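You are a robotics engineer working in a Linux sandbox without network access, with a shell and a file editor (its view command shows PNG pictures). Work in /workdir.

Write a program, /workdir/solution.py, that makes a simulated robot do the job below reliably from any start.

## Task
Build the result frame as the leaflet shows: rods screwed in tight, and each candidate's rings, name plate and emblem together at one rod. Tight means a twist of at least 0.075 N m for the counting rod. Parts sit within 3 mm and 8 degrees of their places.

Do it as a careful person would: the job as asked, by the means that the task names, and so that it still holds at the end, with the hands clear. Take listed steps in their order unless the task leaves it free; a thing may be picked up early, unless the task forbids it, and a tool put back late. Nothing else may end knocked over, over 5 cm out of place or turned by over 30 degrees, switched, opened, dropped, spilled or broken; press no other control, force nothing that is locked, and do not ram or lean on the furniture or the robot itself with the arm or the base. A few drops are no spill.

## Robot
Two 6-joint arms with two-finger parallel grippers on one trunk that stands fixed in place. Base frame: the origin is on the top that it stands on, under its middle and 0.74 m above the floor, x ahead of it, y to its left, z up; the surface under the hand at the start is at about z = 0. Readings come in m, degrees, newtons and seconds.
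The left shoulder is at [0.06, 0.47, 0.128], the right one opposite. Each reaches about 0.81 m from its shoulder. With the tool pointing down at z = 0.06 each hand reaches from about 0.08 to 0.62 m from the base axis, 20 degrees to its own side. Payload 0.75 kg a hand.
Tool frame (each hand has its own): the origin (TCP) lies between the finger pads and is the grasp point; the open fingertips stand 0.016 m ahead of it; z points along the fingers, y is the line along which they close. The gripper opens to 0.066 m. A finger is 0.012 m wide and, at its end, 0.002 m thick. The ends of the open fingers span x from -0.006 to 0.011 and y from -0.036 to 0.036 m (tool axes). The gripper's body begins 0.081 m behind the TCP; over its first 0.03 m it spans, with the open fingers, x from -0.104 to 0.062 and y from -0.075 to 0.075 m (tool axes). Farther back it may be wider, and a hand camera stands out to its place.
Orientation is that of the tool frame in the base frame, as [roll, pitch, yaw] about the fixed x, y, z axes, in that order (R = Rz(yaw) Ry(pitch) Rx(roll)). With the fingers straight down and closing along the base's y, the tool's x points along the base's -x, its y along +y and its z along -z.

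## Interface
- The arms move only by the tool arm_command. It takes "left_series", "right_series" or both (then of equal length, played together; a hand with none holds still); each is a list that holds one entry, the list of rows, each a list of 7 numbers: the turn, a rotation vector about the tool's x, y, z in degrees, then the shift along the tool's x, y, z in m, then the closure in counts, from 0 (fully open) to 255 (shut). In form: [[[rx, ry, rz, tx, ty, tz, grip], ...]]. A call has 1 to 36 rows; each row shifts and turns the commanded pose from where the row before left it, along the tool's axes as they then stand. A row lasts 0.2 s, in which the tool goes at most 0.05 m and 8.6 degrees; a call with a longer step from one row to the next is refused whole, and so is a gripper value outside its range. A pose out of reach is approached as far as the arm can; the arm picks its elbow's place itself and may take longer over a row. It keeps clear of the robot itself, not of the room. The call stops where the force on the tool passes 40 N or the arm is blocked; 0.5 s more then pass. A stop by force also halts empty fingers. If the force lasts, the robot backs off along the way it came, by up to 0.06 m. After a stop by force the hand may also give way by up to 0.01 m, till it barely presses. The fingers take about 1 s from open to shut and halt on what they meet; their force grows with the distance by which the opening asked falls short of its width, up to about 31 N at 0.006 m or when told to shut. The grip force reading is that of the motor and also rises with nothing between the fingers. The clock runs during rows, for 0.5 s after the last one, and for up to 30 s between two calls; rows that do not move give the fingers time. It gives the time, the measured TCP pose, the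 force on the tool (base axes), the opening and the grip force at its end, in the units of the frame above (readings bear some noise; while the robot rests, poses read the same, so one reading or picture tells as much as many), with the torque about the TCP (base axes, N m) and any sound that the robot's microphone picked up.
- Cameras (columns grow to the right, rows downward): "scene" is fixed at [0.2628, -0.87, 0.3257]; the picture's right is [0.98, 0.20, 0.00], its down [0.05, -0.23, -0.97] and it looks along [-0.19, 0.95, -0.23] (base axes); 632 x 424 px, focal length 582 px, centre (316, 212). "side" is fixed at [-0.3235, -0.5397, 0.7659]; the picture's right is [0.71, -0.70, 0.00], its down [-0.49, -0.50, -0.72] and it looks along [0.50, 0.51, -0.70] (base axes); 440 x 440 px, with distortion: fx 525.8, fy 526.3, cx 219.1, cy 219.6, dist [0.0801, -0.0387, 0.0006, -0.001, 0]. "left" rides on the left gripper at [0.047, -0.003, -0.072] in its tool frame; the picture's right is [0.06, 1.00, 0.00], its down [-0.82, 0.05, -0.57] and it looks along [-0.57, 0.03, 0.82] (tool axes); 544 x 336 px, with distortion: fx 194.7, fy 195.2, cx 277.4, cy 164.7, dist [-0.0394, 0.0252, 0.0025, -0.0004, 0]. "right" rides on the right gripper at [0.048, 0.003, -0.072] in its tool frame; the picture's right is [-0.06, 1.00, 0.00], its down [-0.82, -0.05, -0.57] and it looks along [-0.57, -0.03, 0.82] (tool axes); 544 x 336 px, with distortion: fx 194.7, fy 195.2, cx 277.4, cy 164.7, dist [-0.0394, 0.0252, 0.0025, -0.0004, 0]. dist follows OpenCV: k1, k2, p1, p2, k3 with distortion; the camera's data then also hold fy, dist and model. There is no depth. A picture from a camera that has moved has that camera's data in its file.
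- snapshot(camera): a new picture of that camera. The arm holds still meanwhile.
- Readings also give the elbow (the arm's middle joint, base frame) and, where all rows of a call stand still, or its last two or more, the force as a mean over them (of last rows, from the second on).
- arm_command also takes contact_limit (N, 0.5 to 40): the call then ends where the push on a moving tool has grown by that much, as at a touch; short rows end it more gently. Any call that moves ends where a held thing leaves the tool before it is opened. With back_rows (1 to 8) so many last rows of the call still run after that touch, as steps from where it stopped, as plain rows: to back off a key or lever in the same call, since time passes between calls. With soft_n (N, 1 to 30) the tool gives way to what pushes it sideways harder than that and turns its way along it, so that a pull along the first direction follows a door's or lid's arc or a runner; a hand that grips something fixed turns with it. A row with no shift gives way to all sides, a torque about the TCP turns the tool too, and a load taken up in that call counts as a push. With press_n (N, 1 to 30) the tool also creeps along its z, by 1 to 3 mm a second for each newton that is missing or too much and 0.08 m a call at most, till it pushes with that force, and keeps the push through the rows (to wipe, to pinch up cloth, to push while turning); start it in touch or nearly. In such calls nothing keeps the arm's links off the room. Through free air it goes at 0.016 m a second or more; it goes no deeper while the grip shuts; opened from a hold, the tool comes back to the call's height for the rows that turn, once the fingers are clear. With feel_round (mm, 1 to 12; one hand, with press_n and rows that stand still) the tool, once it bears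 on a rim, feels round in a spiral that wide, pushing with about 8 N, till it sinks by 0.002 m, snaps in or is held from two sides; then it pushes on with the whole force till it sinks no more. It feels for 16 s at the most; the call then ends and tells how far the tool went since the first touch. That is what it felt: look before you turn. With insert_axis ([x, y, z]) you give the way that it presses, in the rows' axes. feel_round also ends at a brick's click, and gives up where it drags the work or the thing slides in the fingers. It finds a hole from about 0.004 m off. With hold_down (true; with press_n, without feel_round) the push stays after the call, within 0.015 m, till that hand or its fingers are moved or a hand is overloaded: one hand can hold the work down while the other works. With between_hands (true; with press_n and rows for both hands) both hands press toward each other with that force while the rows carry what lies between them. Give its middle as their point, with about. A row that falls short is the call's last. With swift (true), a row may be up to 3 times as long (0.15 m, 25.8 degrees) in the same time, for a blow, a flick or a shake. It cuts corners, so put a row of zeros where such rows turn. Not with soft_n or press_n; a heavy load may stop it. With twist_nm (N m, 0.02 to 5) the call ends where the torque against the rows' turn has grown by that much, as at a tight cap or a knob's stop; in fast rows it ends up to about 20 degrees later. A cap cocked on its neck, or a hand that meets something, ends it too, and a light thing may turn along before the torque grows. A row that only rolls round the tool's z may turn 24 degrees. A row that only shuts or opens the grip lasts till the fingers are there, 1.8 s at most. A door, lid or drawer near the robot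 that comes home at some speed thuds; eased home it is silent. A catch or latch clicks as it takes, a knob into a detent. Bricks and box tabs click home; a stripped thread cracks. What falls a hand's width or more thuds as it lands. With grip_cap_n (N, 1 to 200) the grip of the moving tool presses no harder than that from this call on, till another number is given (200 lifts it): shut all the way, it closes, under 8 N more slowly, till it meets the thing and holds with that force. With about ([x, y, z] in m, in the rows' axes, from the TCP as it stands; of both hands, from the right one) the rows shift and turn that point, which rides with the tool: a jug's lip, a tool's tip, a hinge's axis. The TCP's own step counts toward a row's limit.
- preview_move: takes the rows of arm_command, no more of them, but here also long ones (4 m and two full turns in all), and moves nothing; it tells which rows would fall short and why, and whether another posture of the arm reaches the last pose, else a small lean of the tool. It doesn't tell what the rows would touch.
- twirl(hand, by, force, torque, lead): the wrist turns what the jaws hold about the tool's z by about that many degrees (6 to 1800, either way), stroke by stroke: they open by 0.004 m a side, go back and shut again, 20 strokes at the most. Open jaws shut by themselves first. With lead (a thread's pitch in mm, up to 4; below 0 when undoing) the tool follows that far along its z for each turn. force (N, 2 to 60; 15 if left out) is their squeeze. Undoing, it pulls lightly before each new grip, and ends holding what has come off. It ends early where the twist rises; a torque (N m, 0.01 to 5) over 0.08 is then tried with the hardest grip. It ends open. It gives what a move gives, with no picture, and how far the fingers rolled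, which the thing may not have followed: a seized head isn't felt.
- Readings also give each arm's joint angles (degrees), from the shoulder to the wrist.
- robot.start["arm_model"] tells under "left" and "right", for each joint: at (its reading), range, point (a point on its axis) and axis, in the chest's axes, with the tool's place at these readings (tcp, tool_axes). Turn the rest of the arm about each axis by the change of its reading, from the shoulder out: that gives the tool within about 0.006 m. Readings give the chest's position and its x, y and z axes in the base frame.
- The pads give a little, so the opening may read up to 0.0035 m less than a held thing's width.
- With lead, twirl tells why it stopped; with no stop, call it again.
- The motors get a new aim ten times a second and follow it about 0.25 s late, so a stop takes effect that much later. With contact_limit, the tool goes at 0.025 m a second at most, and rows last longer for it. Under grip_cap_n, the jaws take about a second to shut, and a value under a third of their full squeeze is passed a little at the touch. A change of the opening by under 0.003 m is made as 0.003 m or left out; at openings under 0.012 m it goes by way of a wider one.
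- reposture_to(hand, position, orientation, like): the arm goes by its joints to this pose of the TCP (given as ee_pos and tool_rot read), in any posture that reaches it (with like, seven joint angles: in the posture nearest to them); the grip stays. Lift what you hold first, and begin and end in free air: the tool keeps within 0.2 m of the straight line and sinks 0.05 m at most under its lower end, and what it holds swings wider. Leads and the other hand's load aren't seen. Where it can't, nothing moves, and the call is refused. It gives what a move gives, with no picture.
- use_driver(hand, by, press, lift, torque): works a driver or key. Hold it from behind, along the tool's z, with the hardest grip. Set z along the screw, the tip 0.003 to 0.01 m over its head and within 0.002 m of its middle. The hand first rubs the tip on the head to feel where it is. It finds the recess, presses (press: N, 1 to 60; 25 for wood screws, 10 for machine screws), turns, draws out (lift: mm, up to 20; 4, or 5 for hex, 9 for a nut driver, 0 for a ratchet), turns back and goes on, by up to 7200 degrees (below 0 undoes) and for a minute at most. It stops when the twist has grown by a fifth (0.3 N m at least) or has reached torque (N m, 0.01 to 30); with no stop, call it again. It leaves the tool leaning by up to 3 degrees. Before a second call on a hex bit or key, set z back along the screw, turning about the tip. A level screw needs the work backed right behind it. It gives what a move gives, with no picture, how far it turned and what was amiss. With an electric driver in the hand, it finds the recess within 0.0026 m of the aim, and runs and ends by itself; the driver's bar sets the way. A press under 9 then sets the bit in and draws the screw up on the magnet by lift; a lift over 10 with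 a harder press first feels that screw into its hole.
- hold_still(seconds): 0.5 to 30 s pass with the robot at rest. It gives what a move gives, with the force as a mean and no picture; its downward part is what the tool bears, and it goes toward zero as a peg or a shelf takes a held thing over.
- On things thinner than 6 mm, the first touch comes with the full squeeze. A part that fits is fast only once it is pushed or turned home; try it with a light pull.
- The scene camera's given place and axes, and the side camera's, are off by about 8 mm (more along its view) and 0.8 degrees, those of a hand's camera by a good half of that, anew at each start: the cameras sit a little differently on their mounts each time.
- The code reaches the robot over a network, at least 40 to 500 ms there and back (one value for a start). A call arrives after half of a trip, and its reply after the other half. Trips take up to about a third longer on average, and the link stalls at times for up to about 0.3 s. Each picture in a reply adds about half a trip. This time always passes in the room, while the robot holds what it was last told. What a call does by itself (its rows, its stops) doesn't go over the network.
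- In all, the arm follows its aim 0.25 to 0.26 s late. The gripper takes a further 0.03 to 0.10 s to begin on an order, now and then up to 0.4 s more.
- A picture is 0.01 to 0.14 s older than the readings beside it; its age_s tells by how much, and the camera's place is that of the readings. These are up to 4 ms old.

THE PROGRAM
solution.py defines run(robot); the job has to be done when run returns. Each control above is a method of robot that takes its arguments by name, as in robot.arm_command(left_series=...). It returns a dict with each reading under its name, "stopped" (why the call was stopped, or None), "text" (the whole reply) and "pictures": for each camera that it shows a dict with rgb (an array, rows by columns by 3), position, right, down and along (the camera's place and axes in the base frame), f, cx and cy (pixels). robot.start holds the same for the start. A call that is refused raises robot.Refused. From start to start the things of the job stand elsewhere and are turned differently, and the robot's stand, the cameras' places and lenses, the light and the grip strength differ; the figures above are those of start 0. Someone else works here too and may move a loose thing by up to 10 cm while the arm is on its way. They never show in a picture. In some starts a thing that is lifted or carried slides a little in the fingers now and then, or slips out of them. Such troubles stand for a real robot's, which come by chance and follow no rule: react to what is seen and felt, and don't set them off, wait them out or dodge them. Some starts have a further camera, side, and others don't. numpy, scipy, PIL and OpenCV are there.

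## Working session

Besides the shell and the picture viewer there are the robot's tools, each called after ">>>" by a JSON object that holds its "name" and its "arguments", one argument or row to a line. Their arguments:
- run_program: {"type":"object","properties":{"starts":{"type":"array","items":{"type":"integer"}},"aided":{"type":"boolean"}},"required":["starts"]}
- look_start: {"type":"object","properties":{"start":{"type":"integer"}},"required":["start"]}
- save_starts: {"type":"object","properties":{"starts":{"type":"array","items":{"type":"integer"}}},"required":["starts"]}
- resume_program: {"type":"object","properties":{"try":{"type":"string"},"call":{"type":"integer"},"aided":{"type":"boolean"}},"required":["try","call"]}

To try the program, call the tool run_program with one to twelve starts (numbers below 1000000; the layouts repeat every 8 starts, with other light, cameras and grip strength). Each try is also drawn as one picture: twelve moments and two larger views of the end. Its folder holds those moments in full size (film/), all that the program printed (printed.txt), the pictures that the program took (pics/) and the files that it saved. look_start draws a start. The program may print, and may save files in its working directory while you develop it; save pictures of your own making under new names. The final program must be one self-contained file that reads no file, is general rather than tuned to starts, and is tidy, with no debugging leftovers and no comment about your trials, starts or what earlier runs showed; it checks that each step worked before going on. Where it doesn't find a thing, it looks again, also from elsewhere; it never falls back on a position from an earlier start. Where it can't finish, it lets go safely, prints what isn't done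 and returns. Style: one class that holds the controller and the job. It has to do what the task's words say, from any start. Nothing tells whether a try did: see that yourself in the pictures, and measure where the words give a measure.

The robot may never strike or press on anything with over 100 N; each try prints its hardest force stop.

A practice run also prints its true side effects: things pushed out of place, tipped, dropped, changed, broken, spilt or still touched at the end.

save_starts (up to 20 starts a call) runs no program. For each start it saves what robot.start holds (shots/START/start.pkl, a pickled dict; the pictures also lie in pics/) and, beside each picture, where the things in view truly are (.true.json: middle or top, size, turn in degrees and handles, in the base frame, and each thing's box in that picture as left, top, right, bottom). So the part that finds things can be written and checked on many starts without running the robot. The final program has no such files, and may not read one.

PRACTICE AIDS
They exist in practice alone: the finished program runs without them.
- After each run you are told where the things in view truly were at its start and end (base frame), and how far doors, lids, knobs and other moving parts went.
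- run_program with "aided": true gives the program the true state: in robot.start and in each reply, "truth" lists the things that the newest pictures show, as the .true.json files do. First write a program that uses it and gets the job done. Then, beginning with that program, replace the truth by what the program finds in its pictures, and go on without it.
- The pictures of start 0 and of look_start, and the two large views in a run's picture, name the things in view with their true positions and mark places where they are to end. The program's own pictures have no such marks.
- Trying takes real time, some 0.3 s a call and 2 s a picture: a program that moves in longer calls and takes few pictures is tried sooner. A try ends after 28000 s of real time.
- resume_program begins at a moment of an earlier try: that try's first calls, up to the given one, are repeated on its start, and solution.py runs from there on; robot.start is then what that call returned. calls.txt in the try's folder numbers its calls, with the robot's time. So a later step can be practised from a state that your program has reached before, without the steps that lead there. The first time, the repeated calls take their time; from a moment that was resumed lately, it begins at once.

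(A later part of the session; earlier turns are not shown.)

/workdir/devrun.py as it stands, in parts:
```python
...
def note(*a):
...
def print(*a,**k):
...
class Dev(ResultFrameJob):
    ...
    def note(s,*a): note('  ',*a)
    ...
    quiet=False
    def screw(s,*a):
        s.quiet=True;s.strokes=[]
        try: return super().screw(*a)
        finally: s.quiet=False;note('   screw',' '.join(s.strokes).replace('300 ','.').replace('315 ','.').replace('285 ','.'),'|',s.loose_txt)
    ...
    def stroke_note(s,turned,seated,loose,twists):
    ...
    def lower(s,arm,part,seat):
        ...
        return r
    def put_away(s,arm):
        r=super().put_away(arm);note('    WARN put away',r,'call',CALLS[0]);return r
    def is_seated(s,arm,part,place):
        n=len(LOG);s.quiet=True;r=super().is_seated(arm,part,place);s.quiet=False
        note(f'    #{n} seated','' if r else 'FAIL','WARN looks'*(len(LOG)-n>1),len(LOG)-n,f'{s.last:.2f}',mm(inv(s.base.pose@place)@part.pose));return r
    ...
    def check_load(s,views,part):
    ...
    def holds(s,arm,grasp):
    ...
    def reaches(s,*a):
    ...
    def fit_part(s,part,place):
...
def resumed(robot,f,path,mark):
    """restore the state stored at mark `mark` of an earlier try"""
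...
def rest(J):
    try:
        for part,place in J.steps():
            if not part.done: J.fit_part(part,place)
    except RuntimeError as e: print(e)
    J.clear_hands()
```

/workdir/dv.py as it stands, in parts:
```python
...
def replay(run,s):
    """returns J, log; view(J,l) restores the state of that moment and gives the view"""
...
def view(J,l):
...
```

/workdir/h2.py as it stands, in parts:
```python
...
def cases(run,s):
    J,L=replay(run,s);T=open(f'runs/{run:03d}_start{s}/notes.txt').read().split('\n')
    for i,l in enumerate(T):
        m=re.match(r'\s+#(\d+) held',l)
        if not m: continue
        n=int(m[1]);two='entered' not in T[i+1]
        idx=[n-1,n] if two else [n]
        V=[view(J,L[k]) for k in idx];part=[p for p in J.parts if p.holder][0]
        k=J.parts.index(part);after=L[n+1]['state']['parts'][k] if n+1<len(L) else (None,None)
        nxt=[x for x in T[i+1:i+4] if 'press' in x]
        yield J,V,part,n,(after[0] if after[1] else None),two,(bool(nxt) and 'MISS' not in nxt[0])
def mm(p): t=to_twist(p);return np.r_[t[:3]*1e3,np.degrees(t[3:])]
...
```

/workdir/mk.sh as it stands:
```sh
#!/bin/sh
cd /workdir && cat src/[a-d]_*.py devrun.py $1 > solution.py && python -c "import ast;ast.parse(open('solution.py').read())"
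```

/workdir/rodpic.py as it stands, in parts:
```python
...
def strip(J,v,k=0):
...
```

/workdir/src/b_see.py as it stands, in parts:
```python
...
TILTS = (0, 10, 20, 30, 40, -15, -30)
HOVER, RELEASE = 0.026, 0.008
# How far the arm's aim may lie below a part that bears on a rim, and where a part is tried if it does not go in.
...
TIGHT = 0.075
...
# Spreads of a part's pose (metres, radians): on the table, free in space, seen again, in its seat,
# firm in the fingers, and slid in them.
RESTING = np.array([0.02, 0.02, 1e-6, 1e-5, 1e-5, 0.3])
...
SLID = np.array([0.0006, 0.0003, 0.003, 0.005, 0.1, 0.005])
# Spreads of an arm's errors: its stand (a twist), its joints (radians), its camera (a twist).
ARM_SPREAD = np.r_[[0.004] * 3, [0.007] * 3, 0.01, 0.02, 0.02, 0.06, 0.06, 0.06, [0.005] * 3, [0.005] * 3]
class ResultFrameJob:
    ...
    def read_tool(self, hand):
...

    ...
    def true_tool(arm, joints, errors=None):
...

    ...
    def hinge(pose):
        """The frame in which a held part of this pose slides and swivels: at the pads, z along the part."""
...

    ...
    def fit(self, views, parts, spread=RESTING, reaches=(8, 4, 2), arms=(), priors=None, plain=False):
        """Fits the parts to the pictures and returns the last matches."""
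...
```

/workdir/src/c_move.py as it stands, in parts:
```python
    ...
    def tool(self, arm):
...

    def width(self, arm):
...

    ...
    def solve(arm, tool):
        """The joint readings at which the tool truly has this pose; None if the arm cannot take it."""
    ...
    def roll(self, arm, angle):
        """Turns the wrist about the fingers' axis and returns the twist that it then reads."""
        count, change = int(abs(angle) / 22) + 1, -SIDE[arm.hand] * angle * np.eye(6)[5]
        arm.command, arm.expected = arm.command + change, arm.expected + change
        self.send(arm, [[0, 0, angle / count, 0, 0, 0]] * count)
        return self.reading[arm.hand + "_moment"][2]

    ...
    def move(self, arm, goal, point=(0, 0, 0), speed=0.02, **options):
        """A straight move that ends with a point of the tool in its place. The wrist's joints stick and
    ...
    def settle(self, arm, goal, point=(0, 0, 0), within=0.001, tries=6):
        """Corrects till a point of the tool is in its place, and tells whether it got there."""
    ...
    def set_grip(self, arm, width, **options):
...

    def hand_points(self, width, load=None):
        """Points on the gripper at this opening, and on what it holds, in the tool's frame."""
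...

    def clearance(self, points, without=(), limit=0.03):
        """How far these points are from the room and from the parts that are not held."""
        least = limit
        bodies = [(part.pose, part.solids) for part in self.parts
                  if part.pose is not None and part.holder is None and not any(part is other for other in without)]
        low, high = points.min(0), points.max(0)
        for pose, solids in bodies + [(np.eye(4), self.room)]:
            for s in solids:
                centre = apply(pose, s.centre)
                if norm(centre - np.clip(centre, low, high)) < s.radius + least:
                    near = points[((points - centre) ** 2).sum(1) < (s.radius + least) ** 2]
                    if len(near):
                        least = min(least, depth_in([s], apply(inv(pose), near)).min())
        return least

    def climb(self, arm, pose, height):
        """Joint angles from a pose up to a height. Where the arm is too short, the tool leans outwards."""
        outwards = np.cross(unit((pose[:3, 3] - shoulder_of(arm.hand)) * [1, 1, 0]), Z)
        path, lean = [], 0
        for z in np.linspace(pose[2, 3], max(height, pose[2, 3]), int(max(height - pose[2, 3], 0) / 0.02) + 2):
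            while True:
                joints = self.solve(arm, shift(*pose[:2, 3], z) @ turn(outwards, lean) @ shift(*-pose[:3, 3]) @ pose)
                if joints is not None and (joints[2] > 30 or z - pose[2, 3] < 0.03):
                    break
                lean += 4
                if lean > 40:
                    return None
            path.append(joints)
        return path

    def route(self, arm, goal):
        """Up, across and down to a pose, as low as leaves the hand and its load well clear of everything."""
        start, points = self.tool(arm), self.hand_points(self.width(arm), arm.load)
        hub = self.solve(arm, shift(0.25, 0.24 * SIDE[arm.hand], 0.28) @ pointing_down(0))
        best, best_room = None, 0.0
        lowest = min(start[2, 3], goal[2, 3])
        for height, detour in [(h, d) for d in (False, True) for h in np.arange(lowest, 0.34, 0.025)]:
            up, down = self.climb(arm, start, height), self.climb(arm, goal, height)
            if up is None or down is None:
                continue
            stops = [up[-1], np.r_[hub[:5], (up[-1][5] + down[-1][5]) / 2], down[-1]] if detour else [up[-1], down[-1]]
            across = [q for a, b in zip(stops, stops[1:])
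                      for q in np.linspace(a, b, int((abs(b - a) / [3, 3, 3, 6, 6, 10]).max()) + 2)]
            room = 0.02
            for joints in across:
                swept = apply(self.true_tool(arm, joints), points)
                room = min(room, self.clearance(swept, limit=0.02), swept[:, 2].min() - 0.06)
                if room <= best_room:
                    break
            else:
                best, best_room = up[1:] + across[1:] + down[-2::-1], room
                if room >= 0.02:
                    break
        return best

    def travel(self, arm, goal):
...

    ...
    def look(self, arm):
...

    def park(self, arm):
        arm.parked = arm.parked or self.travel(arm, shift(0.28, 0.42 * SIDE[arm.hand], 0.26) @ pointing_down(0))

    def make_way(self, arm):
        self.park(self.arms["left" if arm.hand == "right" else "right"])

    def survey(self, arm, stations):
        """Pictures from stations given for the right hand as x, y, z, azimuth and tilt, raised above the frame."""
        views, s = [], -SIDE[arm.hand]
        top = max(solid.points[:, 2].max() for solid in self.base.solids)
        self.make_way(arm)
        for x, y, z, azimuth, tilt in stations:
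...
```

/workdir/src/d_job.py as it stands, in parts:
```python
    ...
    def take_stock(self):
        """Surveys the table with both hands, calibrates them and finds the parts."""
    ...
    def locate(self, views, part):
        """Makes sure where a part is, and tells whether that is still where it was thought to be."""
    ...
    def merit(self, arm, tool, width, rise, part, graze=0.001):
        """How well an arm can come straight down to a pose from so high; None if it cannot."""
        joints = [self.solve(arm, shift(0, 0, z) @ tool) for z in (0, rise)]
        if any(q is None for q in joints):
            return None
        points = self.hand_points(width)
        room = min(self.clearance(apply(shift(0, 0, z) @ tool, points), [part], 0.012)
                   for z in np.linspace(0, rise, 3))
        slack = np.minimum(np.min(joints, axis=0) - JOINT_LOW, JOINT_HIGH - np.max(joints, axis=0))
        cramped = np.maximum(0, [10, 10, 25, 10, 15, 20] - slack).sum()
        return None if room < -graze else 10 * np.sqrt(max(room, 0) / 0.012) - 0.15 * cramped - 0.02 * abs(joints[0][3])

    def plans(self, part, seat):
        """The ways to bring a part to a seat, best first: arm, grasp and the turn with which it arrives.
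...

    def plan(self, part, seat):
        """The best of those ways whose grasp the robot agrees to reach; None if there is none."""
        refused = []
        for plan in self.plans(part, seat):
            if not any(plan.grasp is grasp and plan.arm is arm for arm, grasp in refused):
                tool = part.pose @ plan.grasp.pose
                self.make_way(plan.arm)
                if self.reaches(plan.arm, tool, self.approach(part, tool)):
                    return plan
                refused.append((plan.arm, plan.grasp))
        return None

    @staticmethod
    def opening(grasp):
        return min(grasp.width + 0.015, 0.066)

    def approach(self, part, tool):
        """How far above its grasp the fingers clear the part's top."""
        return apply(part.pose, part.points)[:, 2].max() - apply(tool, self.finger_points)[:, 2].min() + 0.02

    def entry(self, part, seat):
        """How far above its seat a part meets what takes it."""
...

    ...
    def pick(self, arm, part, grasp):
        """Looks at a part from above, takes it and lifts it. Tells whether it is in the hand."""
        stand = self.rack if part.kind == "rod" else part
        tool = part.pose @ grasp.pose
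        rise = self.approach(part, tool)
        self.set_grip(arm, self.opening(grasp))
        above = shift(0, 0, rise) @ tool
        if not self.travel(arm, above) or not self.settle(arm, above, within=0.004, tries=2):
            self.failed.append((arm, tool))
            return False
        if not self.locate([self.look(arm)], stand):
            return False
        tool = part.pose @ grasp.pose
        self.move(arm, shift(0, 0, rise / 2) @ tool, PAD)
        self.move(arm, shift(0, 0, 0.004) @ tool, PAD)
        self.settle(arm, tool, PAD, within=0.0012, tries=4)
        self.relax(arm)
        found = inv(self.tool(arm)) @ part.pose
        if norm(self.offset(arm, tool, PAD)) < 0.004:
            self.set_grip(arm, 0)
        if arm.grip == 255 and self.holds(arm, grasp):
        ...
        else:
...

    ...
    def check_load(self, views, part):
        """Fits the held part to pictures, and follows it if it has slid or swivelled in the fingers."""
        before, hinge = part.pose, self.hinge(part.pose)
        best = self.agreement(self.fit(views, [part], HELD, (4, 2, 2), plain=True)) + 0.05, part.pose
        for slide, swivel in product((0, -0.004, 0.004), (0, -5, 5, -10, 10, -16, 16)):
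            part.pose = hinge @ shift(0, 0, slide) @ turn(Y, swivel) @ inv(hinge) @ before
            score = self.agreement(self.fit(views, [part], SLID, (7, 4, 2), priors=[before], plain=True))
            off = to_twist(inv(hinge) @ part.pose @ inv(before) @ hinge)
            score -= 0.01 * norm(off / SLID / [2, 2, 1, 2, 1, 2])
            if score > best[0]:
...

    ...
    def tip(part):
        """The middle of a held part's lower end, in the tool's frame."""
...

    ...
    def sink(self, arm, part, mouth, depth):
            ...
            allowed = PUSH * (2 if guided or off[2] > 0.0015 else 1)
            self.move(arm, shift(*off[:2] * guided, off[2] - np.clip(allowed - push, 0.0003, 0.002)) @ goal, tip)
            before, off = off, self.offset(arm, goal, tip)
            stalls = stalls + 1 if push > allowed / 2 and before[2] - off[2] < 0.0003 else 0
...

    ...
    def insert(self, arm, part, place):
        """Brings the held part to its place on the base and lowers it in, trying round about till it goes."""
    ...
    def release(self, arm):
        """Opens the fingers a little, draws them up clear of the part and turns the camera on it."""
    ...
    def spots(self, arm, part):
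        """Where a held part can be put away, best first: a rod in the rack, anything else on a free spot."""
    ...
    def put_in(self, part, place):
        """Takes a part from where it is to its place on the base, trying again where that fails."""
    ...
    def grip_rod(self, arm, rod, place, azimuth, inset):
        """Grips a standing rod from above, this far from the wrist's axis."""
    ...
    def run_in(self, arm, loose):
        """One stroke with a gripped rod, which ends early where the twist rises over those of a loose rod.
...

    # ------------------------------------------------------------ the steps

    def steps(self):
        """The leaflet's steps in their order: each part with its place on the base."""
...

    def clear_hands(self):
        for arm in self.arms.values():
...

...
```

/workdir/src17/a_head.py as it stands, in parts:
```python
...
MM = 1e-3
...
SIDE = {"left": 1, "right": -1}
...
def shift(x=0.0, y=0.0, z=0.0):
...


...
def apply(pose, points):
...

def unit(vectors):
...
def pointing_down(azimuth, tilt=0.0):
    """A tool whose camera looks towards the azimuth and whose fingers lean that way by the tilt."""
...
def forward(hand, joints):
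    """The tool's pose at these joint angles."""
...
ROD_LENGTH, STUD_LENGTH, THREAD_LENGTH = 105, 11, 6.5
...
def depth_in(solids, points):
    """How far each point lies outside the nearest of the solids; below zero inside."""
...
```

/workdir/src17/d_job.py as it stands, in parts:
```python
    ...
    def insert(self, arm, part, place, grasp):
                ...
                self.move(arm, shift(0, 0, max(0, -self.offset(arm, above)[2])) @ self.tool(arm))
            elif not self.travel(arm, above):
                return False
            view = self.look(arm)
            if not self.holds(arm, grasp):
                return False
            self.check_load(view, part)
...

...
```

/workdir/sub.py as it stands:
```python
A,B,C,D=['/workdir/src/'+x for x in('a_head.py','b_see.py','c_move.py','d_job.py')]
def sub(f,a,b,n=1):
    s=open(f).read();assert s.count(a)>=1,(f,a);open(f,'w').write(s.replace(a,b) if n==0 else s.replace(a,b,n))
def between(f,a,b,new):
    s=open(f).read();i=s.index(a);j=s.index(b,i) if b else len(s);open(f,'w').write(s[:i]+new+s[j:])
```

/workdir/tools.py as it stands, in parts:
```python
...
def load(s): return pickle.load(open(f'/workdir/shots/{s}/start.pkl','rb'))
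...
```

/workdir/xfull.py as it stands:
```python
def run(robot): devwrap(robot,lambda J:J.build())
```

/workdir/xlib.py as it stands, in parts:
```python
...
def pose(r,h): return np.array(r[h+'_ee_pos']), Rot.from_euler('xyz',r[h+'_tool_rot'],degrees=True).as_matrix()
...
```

```bash
cd /workdir && sed -i 's/k=J.parts.index(part);/k=[p is part for p in J.parts].index(True);/' h2.py && python h2.py 21 21 106; python h2.py 21 22 51
```

```text
106 nom 0.65 186 outer 0.86 [ 0.4  0.4 -1.   0.   0.  -0. ]
106 0 0.83 180 outer 0.80 [  0.6   0.3  -1.2  -0.  -21.6  -0. ]
106 -5 0.87 182 outer 0.85 [  0.5   0.2  -1.   -0.1 -21.5  -0. ]
106 5 0.56 184 outer 0.72 [ 0.1  0.2 -1.9 -0.1  3.1  0. ]
106 -10 0.87 182 outer 0.85 [  0.5   0.2  -1.   -0.1 -21.5  -0. ]
106 10 0.57 186 outer 0.74 [ 0.2  0.2 -2.1 -0.   4.1  0. ]
106 -16 0.87 182 outer 0.85 [  0.5   0.2  -1.   -0.1 -21.5  -0. ]
106 16 0.53 188 outer 0.69 [ 0.4  0.3 -2.1 -0.   7.4  0. ]
51 nom 0.38 176 outer 0.38 [-0.1 -0.2 -0.1 -0.2 -0.   0. ]
51 0 0.45 158 outer 0.45 [ 0.1 -0.2 -0.3 -0.8  6.9  0.1]
51 -5 0.49 162 outer 0.49 [ 0.1  0.1 -0.3 -0.8  1.5  0. ]
51 5 0.44 158 outer 0.44 [ 0.2 -0.2  0.  -0.8  7.4  0.1]
51 -10 0.35 160 outer 0.35 [ 0.1  0.2 -0.6 -0.7 -5.1 -0.1]
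51 10 0.47 168 outer 0.47 [-0.1 -0.4  0.7 -0.7 13.1  0.2]
51 -16 0.24 156 outer 0.24 [ -0.6   0.4   1.2  -0.3 -19.1  -0.1]
51 16 0.45 166 outer 0.45 [-0.2 -0.4 -0.1 -0.7 12.4  0.2]
```

```bash
cd /workdir && cat > h3.py <<'E'
from h2 import *
import dv,h2
out=[]
for run,s in eval(sys.argv[1]):
    for J,V,part,n,after,two,ok in cases(run,s):
        if not two: continue
        before=part.pose;row=[]
        for sl in ([0.0006,0.0003,0.003,0.005,0.1,0.005],[0.001,0.0006,0.003,0.03,0.1,0.01]):
            dv.SLID=np.array(sl);part.pose=before;r=J.check_load(V,part)
            up=part.pose[:3,:3];row.append((r,J.tip(part),part.pose))
        d=(row[1][2][:3,:3].T@(row[1][1]-row[0][1]))*1e3;a=mm(inv(row[0][2])@row[1][2])[3:]
        out.append((run,s,n,part.kind,ok,row[0][0],row[1][0],norm(d[:2]),d[2],a))
        if norm(d)>.5 or norm(a[:2])>1: print(run,s,n,part.kind,ok,f'{row[0][0]:.2f} {row[1][0]:.2f}',d.round(1),a.round(1),flush=True)
print(len(out))
E
(python h3.py "[(21,20),(21,22),(21,24),(21,28),(19,17)]" > tmp/o1.txt & python h3.py "[(21,21),(21,23),(21,26),(21,29),(19,19)]" > tmp/o2.txt; wait); cat tmp/o1.txt tmp/o2.txt
```

```text
21 20 126 plate True 0.82 0.83 [-0.  -0.3 -0.6] [-2.8  0.1  0. ]
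21 20 146 tree True 0.76 0.76 [-0.1  0.1 -0.7] [-0.8  0.5  0.1]
21 22 51 rod False 0.47 0.61 [-1.3 -9.1 -0.9] [-8.3  1.7  0.1]
21 22 53 rod False 0.53 0.66 [-2.1 -7.2 -0.5] [-3.8  1.1  0.2]
21 22 55 rod False 0.59 0.71 [-2.7 -7.6 -0.6] [-4.7  1.7  0.1]
21 22 57 rod False 0.61 0.74 [-2.7 -7.4 -0.6] [-5.   1.8  0.1]
21 22 59 rod False 0.61 0.72 [-0.1  0.3 -0.3] [ 2.7 -0.6  0.1]
21 22 61 rod True 0.77 0.80 [-0.  -0.  -0.1] [ 1.  -0.3 -0. ]
19 17 117 plate True 0.71 0.73 [ 0.3  0.  -0.7] [0.1 0.3 0. ]
19 17 132 bar True 0.81 0.81 [ 0.1 -0.7 -0.1] [-0.1 -0.3 -0. ]
107
21 21 132 plate True 0.67 0.76 [ 0.6 -0.2  0.2] [-0.2 -1.2 -0.1]
21 21 137 plate False 0.68 0.73 [ 0.  -0.7  0.6] [-1.4 -0.4 -0.2]
21 23 127 plate True 0.85 0.85 [-0.2  0.2 -0.1] [-0.9  0.5 -0.1]
21 23 142 tree True 0.69 0.71 [-0.1  0.1 -0.8] [-1.3  0.5 -0. ]
21 29 115 plate False 0.82 0.84 [ 0.   0.4 -0.1] [ 1.2 -0.  -0.2]
19 19 146 book True 0.63 0.69 [-0.2 -0.2  0.5] [-0.   0.9 -0.3]
98
```

```bash
cd /workdir && for a in "20 13" "20 15" "28 13" "28 17" "22 15" "24 13" "21 15"; do python sm.py 21 $a | grep -E "^\[|plan|press|held|lowered" | cut -c1-75 | head -9; done
```

```text
[13] yellow plate call 1073 t 1392
 plan right tilt 30 w 14 az 60 82 score 8.6 at [-2. -120.4 0 ] call 1075
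 #121 held 0.81 [0.1 -0.1 0.2 0 0.2 0.1] 
 press MISS n 8 end [-0.4 0.7 -1.1 3.6]
 press MISS n 7 end [0.2 0.3 -0.3 3.1]
 press n 5 end [-0.8 0.1 -6.2 -0.8]
 lowered [-0.8 0.7 0.5] 12.9
 #122 held 0.77 [0.1 0 0 0 -1.4 0 ] 
[15] blue plate call 1162 t 1514
 plan right tilt 20 w 14 az -95 82 score 13.6 at [-10.7 -321.4 0 ] call 116
 #131 held 0.84 [0.5 -0.1 -0.5 0 0 0 ] 
 press MISS n 7 end [0.1 0.6 -1.2 3.7]
 press n 7 end [-0.1 0.9 -6.4 1.9]
 lowered [-0.4 1.2 -0.5] 12.9
 #132 held 0.83 [0.1 0 -0.1 0 0.1 0 ] 
[13] yellow plate call 984 t 1223
 plan right tilt 30 w 14 az 60 81 score 8.6 at [-1.5 -120.1 0 ] call 986
 #115 held 0.84 [0.8 -0.1 0.8 0 -0.2 0.1] 
 press MISS n 9 end [0.5 0.8 -1.5 3.5]
 press n 5 end [0.4 0.1 -5.8 -0.5]
 lowered [0.1 0.4 1.1] 12.8
 #116 held 0.72 [-0.2 0 0.2 0 -2.4 -0.1] 
 #118 held 0.89 [0.2 -0.1 -0.1 0.1 -0.2 -0.1] 
 press n 4 end [-0.2 0.5 -6.1 -2.7]
[17] yellow star call 1142 t 1428
 plan right tilt 30 w 9 az 90 81 score 15.1 at [211.3 -161.3 0 ] call 1144
 #138 held 0.74 [0.2 -0.2 0.3 0 0.2 0.1] 
 press MISS n 8 end [-0.1 0.1 -1.2 3.9]
 press n 8 end [-0.3 -0.5 -6.2 0.7]
 lowered [1.1 -0.8 0.8] 7.7
 #139 held 0.67 [0 -0.1 0 0 0 0 ] 
[15] blue plate call 1166 t 1416
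 plan right tilt 0 w 56 az -2 -1 score 9.8 at [204.6 -412.4 0 ] call 1172
 #136 held 0.76 [0.3 -0.1 -4.2 0 1.8 -0.1] slid 
 press MISS n 9 end [0.3 0.8 -3.1 6.4]
 #137 held 0.80 [0.1 -0.1 -0.2 0 0 -0.1] 
 #139 held 0.80 [0 0 0 0 0.1 0 ] 
 press n 8 end [0.7 -0.2 -9.9 -0.3]
 lowered [0.6 0.2 -2.5] 54.9
 #140 held 0.73 [0 0 0 0 2.8 0 ] slid 
[13] yellow plate call 959 t 1338
 plan right tilt 30 w 14 az 106 92 score 8.2 at [-2.2 -96.6 0 ] call 961
 #115 held 0.76 [1.1 -0.3 -4. 0 -0.6 0.2] slid 
 press MISS n 8 end [0.3 0.2 -1.3 4. ]
 press n 11 end [0 -0.4 -7. 2.6]
 lowered [0.2 -0.1 0.3] 12.8
 #116 held 0.74 [0.1 -0.2 -0.2 0 0 0 ] 
[15] blue plate call 1253 t 1571
 plan right tilt -15 w 14 az 60 94 score 15.2 at [113.3 -327.3 0 ] call 125
 #137 held 0.68 [0.1 0.5 1.5 0 0.6 -0.1] 
 press MISS n 6 end [1.4 0.5 0.9 3.7]
 press n 8 end [-0.3 -0.9 -7.3 1.4]
 lowered [-0.2 -0.9 0.6] 12.9
 #138 held 0.86 [-0.1 0 0.2 -0.1 0 0 ] 
```

```bash
cd /workdir && cat > r2.py <<'E'
from dv import *
J,L=replay(21,26);D=J.D;v=view(J,L[123]);arm=J.arms['right']
W=[w for w in D['wid'] if 1066<=w[0]<=1076]
for w in W: print(w[0],w[3],w[5])
tr=[t for t in D['trace']]
for i,(h,q0,c0,s0,q1,c1,s1,q,r,n) in enumerate(tr):
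    p=forward(h,q)[:3,3]
    if h=='right' and any(norm(p-np.array(w[5]))<2e-4 for w in W):
        print(i,'goal',(J.true_tool(arm,q1)[:3,3]*1e3).round(1),'got',(J.true_tool(arm,q)[:3,3]*1e3).round(1),'dq',(q-q1).round(1),'q',q.round(0),r,n)
E
python r2.py; NEXT=1 COLS=2 python v1.py 21 26 1.2 None 123 124
```

```text
1066 0.0128 [0.2224, -0.2045, 0.0942]
1067 0.0128 [0.2246, -0.2087, 0.0635]
1068 0.0129 [0.2242, -0.2073, 0.0369]
1069 0.0128 [0.2243, -0.2044, 0.033]
1070 0.0128 [0.2243, -0.2044, 0.033]
1071 0.0128 [0.2204, -0.2156, 0.1288]
1072 0.0128 [0.2216, -0.2167, 0.0872]
1073 0.0128 [0.223, -0.2173, 0.0567]
1074 0.0128 [0.2232, -0.2174, 0.0337]
1075 0.0128 [0.2237, -0.2158, 0.0321]
1076 0.0128 [0.2236, -0.2153, 0.0322]
395 goal [ 220.  -205.6   90.7] got [ 219.  -202.2   95.5] dq [ 0.2 -0.1 -1.   0.5  0.9 -0.1] q [ 63.   5. 111.  -7.  77. -23.] True 26
396 goal [ 220.  -205.6   65.5] got [ 221.2 -206.2   64.7] dq [-0.2 -0.1  0.3 -0.1 -0.5 -0. ] q [ 63.   8. 115.  -8.  71. -22.] True 3
397 goal [ 220.1 -205.6   34.7] got [ 220.8 -204.7   38. ] dq [ 0.  -0.3 -0.4 -0.1  0.6 -0.1] q [ 63.  11. 116.  -8.  66. -21.] True 3
398 goal [ 220.1 -205.6   27.7] got [ 220.9 -201.8   34.1] dq [ 0.2 -0.8 -0.6  0.1  0.4  0. ] q [ 63.  11. 117.  -8.  65. -21.] True 1
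399 goal [ 220.  -214.4   90.7] got [ 219.1 -214.2   89.1] dq [ 0.2  0.1  0.2  0.1 -0.4  0.1] q [ 52. -11. 132.  12.  48. 137.] True 26
400 goal [ 220.  -214.4   59.1] got [ 220.6 -214.7   58.5] dq [-0.2  0.2 -0.   0.2 -0.  -0.2] q [ 51.  -7. 135.  13.  42. 134.] True 3
401 goal [ 220.  -214.4   34.7] got [ 221.  -214.7   35.4] dq [-0.3 -0.1 -0.   0.3  0.  -0.6] q [ 51.  -4. 137.  15.  36. 131.] True 3
402 goal [ 219.9 -214.4   27.7] got [ 221.4 -213.1   33.7] dq [ 0.  -0.9 -0.4 -0.6  0.6  0.8] q [ 52.  -4. 137.  15.  35. 132.] True 1
```

View /workdir/tmp/a.png

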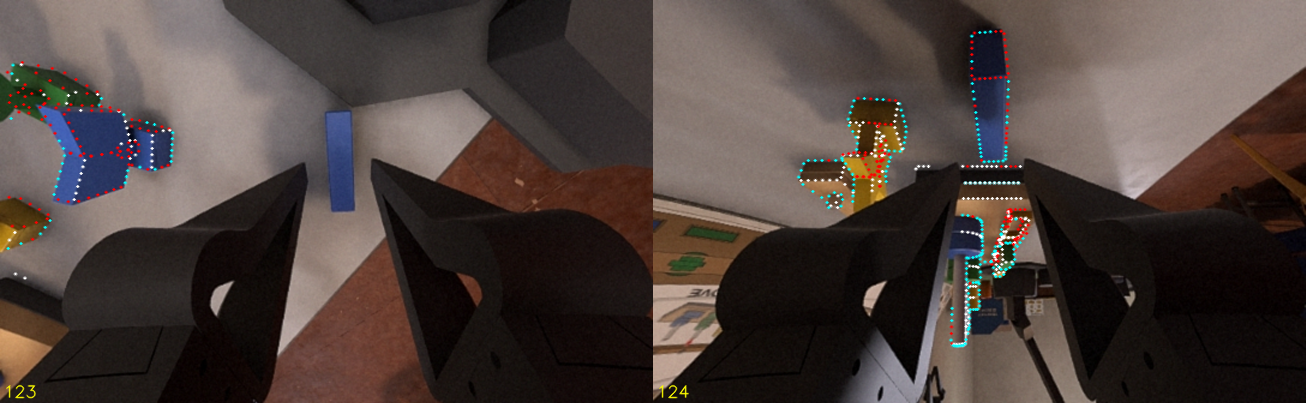

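```bash
cd /workdir && cat > tw.py <<'E'
import pickle,re,glob,sys,numpy as np
for f in sorted(sum([glob.glob(f'runs/{int(r):03d}_start*') for r in sys.argv[1:]],[])):
    D=pickle.load(open(f+'/log.pkl','rb'));T=open(f+'/notes.txt').read()
    F={h:round(np.median([l['r'][h+'_grasp_force'] for l in D['log'] if l['r'][h+'_grasp_force']>10] or [0])) for h in('left','right')}
    print(f[5:],F,[(round(np.mean([int(x) for x in re.findall(r'<(-?\d+)>',l)] or [0])),l.split('|')[1].strip()) for l in T.split('\n') if 'screw ' in l and '|' in l])
E
python tw.py 19 21
```

```text
019_start16 {'left': 33, 'right': 33} [(76, '90'), (100, '80'), (72, '120')]
019_start17 {'left': 33, 'right': 33} [(138, '80'), (101, '80'), (129, '110')]
019_start18 {'left': 24, 'right': 24} [(74, '120'), (88, '110'), (76, '90')]
019_start19 {'left': 33, 'right': 33} [(86, '80'), (111, '80'), (105, '90')]
021_start20 {'left': 29, 'right': 29} [(76, '90'), (78, '90'), (90, '110')]
021_start21 {'left': 29, 'right': 29} [(71, '80'), (64, '90'), (85, '80')]
021_start22 {'left': 33, 'right': 33} [(122, '80'), (122, '80'), (114, '120')]
021_start23 {'left': 32, 'right': 32} [(106, '90'), (79, '110'), (84, '120')]
021_start24 {'left': 33, 'right': 33} [(101, '80'), (104, '90'), (86, '110')]
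021_start26 {'left': 33, 'right': 33} [(144, '110'), (99, '110'), (128, '80')]
021_start28 {'left': 32, 'right': 32} [(89, '90'), (142, '80'), (94, '110')]
021_start29 {'left': 33, 'right': 33} [(108, '90'), (111, '80'), (129, '80')]
```

```bash
cd /workdir && python - <<'E'
from sub import *
sub(C,'''        return self.reading[arm.hand + "_moment"][2]''','''        return -self.read_tool(arm.hand)[:3, 2] @ self.reading[arm.hand + "_moment"]''')
import pickle
print([m['call'] for m in pickle.load(open('runs/021_start21/log.pkl','rb'))['marks']])
E
cat > x7.py <<'E'
def exp(J):
    J.quiet=True;J.reading=J.robot.hold_still(seconds=.5)
    def rig(k,hand):
        rod,place=J.steps()[k];arm=J.arms[hand];J.make_way(arm)
        stand=J.base.pose@place@shift(0,0,.08);az=100-SIDE[hand]*J.solve(arm,stand@pointing_down(0))[5]
        J.set_grip(arm,.028);J.travel(arm,shift(0,0,.07)@stand@pointing_down(az))
        def series(steps):
            M=[]
            for a in steps: M.append((J.roll(arm,a),J.reading[hand+'_moment'][2],norm(J.reading[hand+'_moment'][:2])))
            return M
        def trial(name,steps,inset=.0025,dz=0,reps=3,grip=True):
            M=[]
            for _ in range(reps):
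                if grip: J.grip_rod(arm,rod,place@shift(0,0,dz),az,inset)
                M.append(series(steps));w=J.width(arm);J.set_grip(arm,.028);J.roll(arm,-sum(steps))
            M=np.array(M)*1e3
            note(k,name,'axial',round(M[:,1:,0].mean()),'sd',round(M[:,1:,0].std()),'z',round(M[:,1:,1].mean()),'xy',round(M[:,1:,2].mean()),'by step',M[...,0].mean(0).round().astype(int),'w',round(w*1e3,1))
        return trial,arm
    trial,arm=rig(1,'left')
    trial('free',[6]*9,grip=False);trial('A',[6]*9);trial('in4',[6]*9,.004);trial('in0',[6]*9,0.0);trial('fast',[21]*4)
    trial('deep',[6]*9,dz=-.03);trial('tip',[6]*9,dz=.028)
    J.move(arm,shift(0,0,.06)@J.tool(arm))
    rod,place=J.steps()[2];J.put_in(rod,place@shift(0,0,THREAD_LENGTH*MM))
    trial,arm=rig(2,'right');trial('free',[6]*9,grip=False);trial('free30',[30]*7,grip=False);trial('loose',[6]*9,.001);trial('loose30',[30]*7,.001)
    J.move(arm,shift(0,0,.06)@J.tool(arm))
def run(robot): resumed(robot,exp,'021_start21',2)
E
./mk.sh x7.py
```

```text
[38, 262, 503, 711, 747, 780, 811, 844, 876, 910, 944, 1005, 1039, 1075, 1221, 1253, 1295, 1328, 1361, 1397]
```

>>> {"name": "resume_program", "arguments": {
  "try": "021_start21",
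  "call": 503
}}

```text
start 21: the program ran to its end; ended at 1121 s after 496 calls; force stops 0; side effects: none; picture: runs/022_start21/film.png
truly, at the start (base frame, m): frame base middle [0.147, 0.033, 0.019], turned -86.0 degrees; vote ring middle [0.332, 0.116, 0.008], turned -90.0 degrees; vote ring middle [0.281, 0.287, 0.008], turned -60.0 degrees; vote ring middle [0.312, 0.37, 0.008], turned -75.0 degrees; vote ring middle [0.202, 0.491, 0.008], turned -122.0 degrees; vote ring middle [0.18, 0.231, 0.008], turned -73.0 degrees; name plate middle [-0.008, -0.113, 0.015], turned -65.0 degrees; star emblem middle [0.179, -0.221, 0.032], turned -76.0 degrees; vote ring middle [0.185, 0.296, 0.008], turned -90.0 degrees; vote ring middle [0.171, 0.392, 0.008], turned -100.0 degrees; vote ring middle [0.048, 0.242, 0.008], turned -104.0 degrees; name plate middle [0.015, -0.218, 0.015], turned -120.0 degrees; tree emblem middle [0.119, -0.237, 0.031], turned -75.0 degrees; vote ring middle [0.114, 0.31, 0.008], turned -84.0 degrees; vote ring middle [0.001, 0.332, 0.008], turned -60.0 degrees; name plate middle [0.113, -0.325, 0.015], turned -120.0 degrees
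truly, at the end (base frame, m): frame base middle [0.145, 0.044, 0.019], turned -85.0 degrees; vote ring middle [0.332, 0.116, 0.008], turned -90.0 degrees; vote ring middle [0.281, 0.287, 0.008], turned -60.0 degrees; vote ring middle [0.312, 0.37, 0.008], turned -75.0 degrees; vote ring middle [0.202, 0.491, 0.008], turned -122.0 degrees; vote ring middle [0.18, 0.231, 0.008], turned -73.0 degrees; name plate middle [-0.008, -0.113, 0.015], turned -65.0 degrees; star emblem middle [0.179, -0.221, 0.032], turned -76.0 degrees; vote ring middle [0.185, 0.296, 0.008], turned -90.0 degrees; vote ring middle [0.171, 0.392, 0.008], turned -100.0 degrees; vote ring middle [0.048, 0.242, 0.008], turned -104.0 degrees; name plate middle [0.015, -0.218, 0.015], turned -120.0 degrees; tree emblem middle [0.119, -0.237, 0.031], turned -75.0 degrees; vote ring middle [0.114, 0.31, 0.008], turned -84.0 degrees; vote ring middle [0.001, 0.332, 0.008], turned -60.0 degrees; name plate middle [0.113, -0.325, 0.015], turned -120.0 degrees
```

```bash
cd /workdir && grep axial runs/022_start21/notes.txt | tr -s ' '; cat runs/022_start21/printed.txt
```

```text
1 free axial 73 sd 20 z 72 xy 88 by step [84 67 57 77 67 63 75 84 95] w 27.6
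1 A axial 170 sd 34 z 170 xy 108 by step [149 144 224 168 167 161 189 175 129] w 10.8
1 in4 axial 169 sd 34 z 168 xy 106 by step [124 162 183 186 138 208 190 153 133] w 10.5
1 in0 axial 156 sd 37 z 156 xy 91 by step [127 147 194 142 113 146 203 162 139] w 10.8
1 fast axial 180 sd 24 z 180 xy 112 by step [175 208 173 159] w 10.8
1 deep axial 165 sd 24 z 165 xy 97 by step [111 142 187 151 156 196 178 145 163] w 10.8
1 tip axial 171 sd 30 z 170 xy 112 by step [117 154 209 184 157 194 192 153 126] w 10.8
2 free axial 74 sd 17 z 74 xy 78 by step [59 60 68 69 66 84 65 96 88] w 27.9
2 free30 axial 69 sd 25 z 69 xy 80 by step [77 81 53 69 74 77 61] w 27.9
2 loose axial 85 sd 23 z 90 xy 123 by step [101 61 75 100 73 105 84 83 101] w 10.5
2 loose30 axial 77 sd 28 z 73 xy 147 by step [106 74 65 60 92 87 86] w 10.5
```

```bash
cd /workdir && cat > /tmp/ed3.py <<'E'
import sys;sys.path.insert(0,'/workdir')
from sub import *
sub(B,"# firm in the fingers, and slid in them.","# firm in the fingers, and slid in them. A round rod can also lean sideways between the pads.")
sub(B,"# Spreads of an arm's errors","SLID_ROD = np.array([0.001, 0.0006, 0.003, 0.03, 0.1, 0.01])\n# Spreads of an arm's errors")
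sub(D,'''        before, hinge = part.pose, self.hinge(part.pose)
''','''        before, hinge, spread = part.pose, self.hinge(part.pose), SLID_ROD if part.kind == "rod" else SLID
''')
sub(D,"self.fit(views, [part], SLID, (7, 4, 2)","self.fit(views, [part], spread, (7, 4, 2)")
sub(D,"norm(off / SLID / [2, 2, 1, 2, 1, 2])","norm(off / spread / [2, 2, 1, 2, 1, 2])")
sub(D,'''        joints = [self.solve(arm, shift(0, 0, z) @ tool) for z in (0, rise)]
''','''        poses = [shift(0, 0, z) @ tool for z in np.linspace(0, rise, 3)]
        joints = [self.solve(arm, pose) for pose in poses]
''')
sub(D,'''        room = min(self.clearance(apply(shift(0, 0, z) @ tool, points), [part], 0.012)
                   for z in np.linspace(0, rise, 3))
''','''        room = min(self.clearance(apply(pose, points), [part], 0.012) for pose in poses)
''')
between(D,"    def plan(self","    @staticmethod\n    def opening",'''    def plan(self, part, seat):
        """The best of those ways whose ends the robot agrees to reach; None if there is none."""
        verdicts = {}

        def agrees(arm, tool, rise):
            key = arm.hand, (np.round(tool, 3) + 0.0).tobytes()
            if key not in verdicts:
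                self.make_way(arm)
                verdicts[key] = self.reaches(arm, tool, rise)
            return verdicts[key]

        nearer_mast = shift(*-0.008 * unit(seat[:3, 3] * [1, 1, 0]))
        for plan in self.plans(part, seat):
            tool = part.pose @ plan.grasp.pose
            if agrees(plan.arm, tool, self.approach(part, tool)) and (plan.turn is None or agrees(
                    plan.arm, nearer_mast @ seat @ plan.turn @ plan.grasp.pose, self.entry(part, seat) + HOVER)):
                return plan
        return None

''')
sub(D,'''        if not self.travel(arm, above) or not self.settle(arm, above, within=0.004, tries=2):
            self.failed.append((arm, tool))
            return False
''','''        if not self.travel(arm, above):
            self.failed.append((arm, tool))
            return False
        self.settle(arm, above, within=0.004, tries=2)
''')
sub(D,'''            self.move(arm, shift(*off[:2] * guided, off[2] - np.clip(allowed - push, 0.0003, 0.002)) @ goal, tip)
''','''            step = np.clip(allowed - push, 0.0003, 0.002)
            if not self.move(arm, shift(*off[:2] * guided, off[2] - step) @ goal, tip):
                break
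''')
between(D,"    def put_away(","    def is_seated(",'''    def set_down(self, arm, part, spot):
        """Stands the held part on a spot and lets go of it there."""
        goal = spot @ inv(part.pose)
        if self.merit(arm, goal, arm.grasp.width + RELEASE, 0.06, part) is None or not self.reaches(arm, goal, 0.06):
            return False
        if not self.travel(arm, shift(0, 0, 0.06) @ goal) or not self.holds(arm, arm.grasp):
            return False
        self.check_load([self.look(arm)], part)
        if not self.lower(arm, part, spot):
            return False
        self.release(arm)
        part.pose = spot
        return True

    def put_away(self, arm):
        """Empties a hand. Tells whether the part was set down; if not, it has slipped out."""
        part = arm.load
        for spot in self.spots(arm, part):
            if not self.holds(arm, arm.grasp):
                part.pose, part.holder, arm.load = shift(*self.tool(arm)[:2, 3]), None, None
                self.set_grip(arm, 0.066)
                return False
            if self.set_down(arm, part, spot):
                return True
        raise RuntimeError(f"there is no room to set the {part.name} down")

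''')
between(D,"    def screw(","    # ------------------------------------------------------------ the steps",'''    def tighten(self, arm):
        """One short stroke on a seated rod, and on with open fingers. Returns the angle turned and the
        twist on the rod, which is the difference between the two."""
        gripping = [self.roll(arm, 6) for _ in range(5)][1:]
        self.set_grip(arm, ROD_OPENING)
        return 54, np.mean(gripping) - np.mean([self.roll(arm, 6) for _ in range(4)])

    def screw(self, rod, place):
        """Turns a rod in stroke by stroke till the twist rises, then tightens it till the fingers slip."""
        stand = self.base.pose @ place @ shift(0, 0, 0.08)
        arm = self.arms["left" if stand[1, 3] > 0 else "right"]
        joints = self.solve(arm, stand @ pointing_down(0))
        if joints is None:
            raise RuntimeError("a rod stands out of reach")
        azimuth = 150 - SIDE[arm.hand] * joints[5]
        self.make_way(arm)
        self.set_grip(arm, ROD_OPENING)
        for _ in range(3):
            self.travel(arm, self.base.pose @ place @ shift(0, 0, 0.15) @ pointing_down(azimuth))
            if self.locate([self.look(arm)], self.base):
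                break
        loose, twists, seated = [], [], False
        for _ in range(30):
            gripped = self.grip_rod(arm, rod, place, azimuth, 0.0025 if seated else 0.001)
            if seated:
                turned, twist = self.tighten(arm)
                seated = twist > TIGHT / 2
                twists = twists + [twist] if seated else []
            else:
                turned, seated = self.run_in(arm, loose)
                self.set_grip(arm, ROD_OPENING)
            self.roll(arm, -turned)
            self.stroke_note(turned, seated, loose, twists)
            tight = len(twists) > 1 and np.mean(twists) > TIGHT
            if tight or len(twists) > 5 or not gripped:
                break
        self.move(arm, shift(0, 0, 0.06) @ self.tool(arm))
        if not (gripped and twists):
            raise RuntimeError("a rod does not screw home")
        if not tight:
            print(f"A rod is home, but the fingers slip on it at a twist of {np.mean(twists):.3f} N m.")

''')
sub(B,"HOVER, RELEASE = 0.026, 0.008","HOVER, RELEASE, ROD_OPENING = 0.026, 0.008, 0.028")
between(D,"    def clear_hands(",None,'''    def attempt(self, action, *arguments):
        try:
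            action(*arguments)
        except (RuntimeError, self.robot.Refused) as trouble:
            print(f"Stopped: {trouble}.")

    def assemble(self):
        self.take_stock()
        for part, place in self.steps():
            self.fit_part(part, place)

    def clear_hand(self, arm):
        if arm.load:
            self.put_away(arm)
        self.park(arm)

    def build(self):
        self.attempt(self.assemble)
        for arm in sorted(self.arms.values(), key=lambda arm: arm.parked):
            self.attempt(self.clear_hand, arm)
        undone = [part.name for part, _ in self.steps() if not part.done]
        print("Not done: " + ", ".join(undone) if undone else "The result frame is built.")
''')
between(C,"    def clearance(","    def climb(",'''    def clearance(self, points, without=(), limit=0.03, leeway=0.0):
        """How far these points are from the parts that are not held, and from the room with some leeway."""
        least = limit
        bodies = [(part.pose, part.solids, 0) for part in self.parts
                  if part.pose is not None and part.holder is None and not any(part is other for other in without)]
        low, high = points.min(0), points.max(0)
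        for pose, solids, extra in bodies + [(np.eye(4), self.room, leeway)]:
            for s in solids:
                centre = apply(pose, s.centre)
                if norm(centre - np.clip(centre, low, high)) < s.radius + least:
                    near = points[((points - centre) ** 2).sum(1) < (s.radius + least) ** 2]
                    if len(near):
                        least = min(least, depth_in([s], apply(inv(pose), near)).min() + extra)
        return least

''')
sub(C,'''        best, best_room = None, 0.0
''','''        best, best_room, leeway = None, 0.0, max(0, 0.012 - depth_in(self.room, apply(start, points)).min())
''')
sub(C,"self.clearance(swept, limit=0.02)","self.clearance(swept, limit=0.02, leeway=leeway)")
between(C,"    def park(","    def make_way(",'''    def park(self, arm):
        """Takes a hand out of the way; if that fails, by way of the open table in front of it."""
        rest = shift(0.28, 0.42 * SIDE[arm.hand], 0.26) @ pointing_down(0)
        for _ in range(3):
            arm.parked = arm.parked or self.travel(arm, rest)
            if arm.parked:
                return
            self.travel(arm, shift(0.04, 0, 0.02) @ self.tool(arm))
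        raise RuntimeError(f"the {arm.hand} arm cannot get out of the way")

''')
sub('/workdir/devrun.py',"    J.clear_hands()\n","    for a in J.arms.values(): J.clear_hand(a)\n")
E
python /tmp/ed3.py && cat > r1.py <<'E'
from dv import *
J,L=replay(21,29);v=view(J,L[121]);arm=J.arms['right']
p=J.route(arm,shift(0.28,-0.42,0.26)@pointing_down(0));P=J.hand_points(J.width(arm))
print(len(p),[(round(depth_in(J.room,apply(J.true_tool(arm,q),P)).min()*1e3),round(J.clearance(apply(J.true_tool(arm,q),P),leeway=1)*1e3)) for q in p[:14]])
E
python r1.py
```

```text
31 [(0, 30), (0, 30), (10, 30), (24, 30), (43, 30), (60, 30), (76, 30), (94, 30), (118, 30), (127, 30), (111, 30), (97, 30), (84, 30), (73, 30)]
```

```bash
cd /workdir && ./mk.sh xfull.py && cp -r src src23
```

```text
(no output)
```

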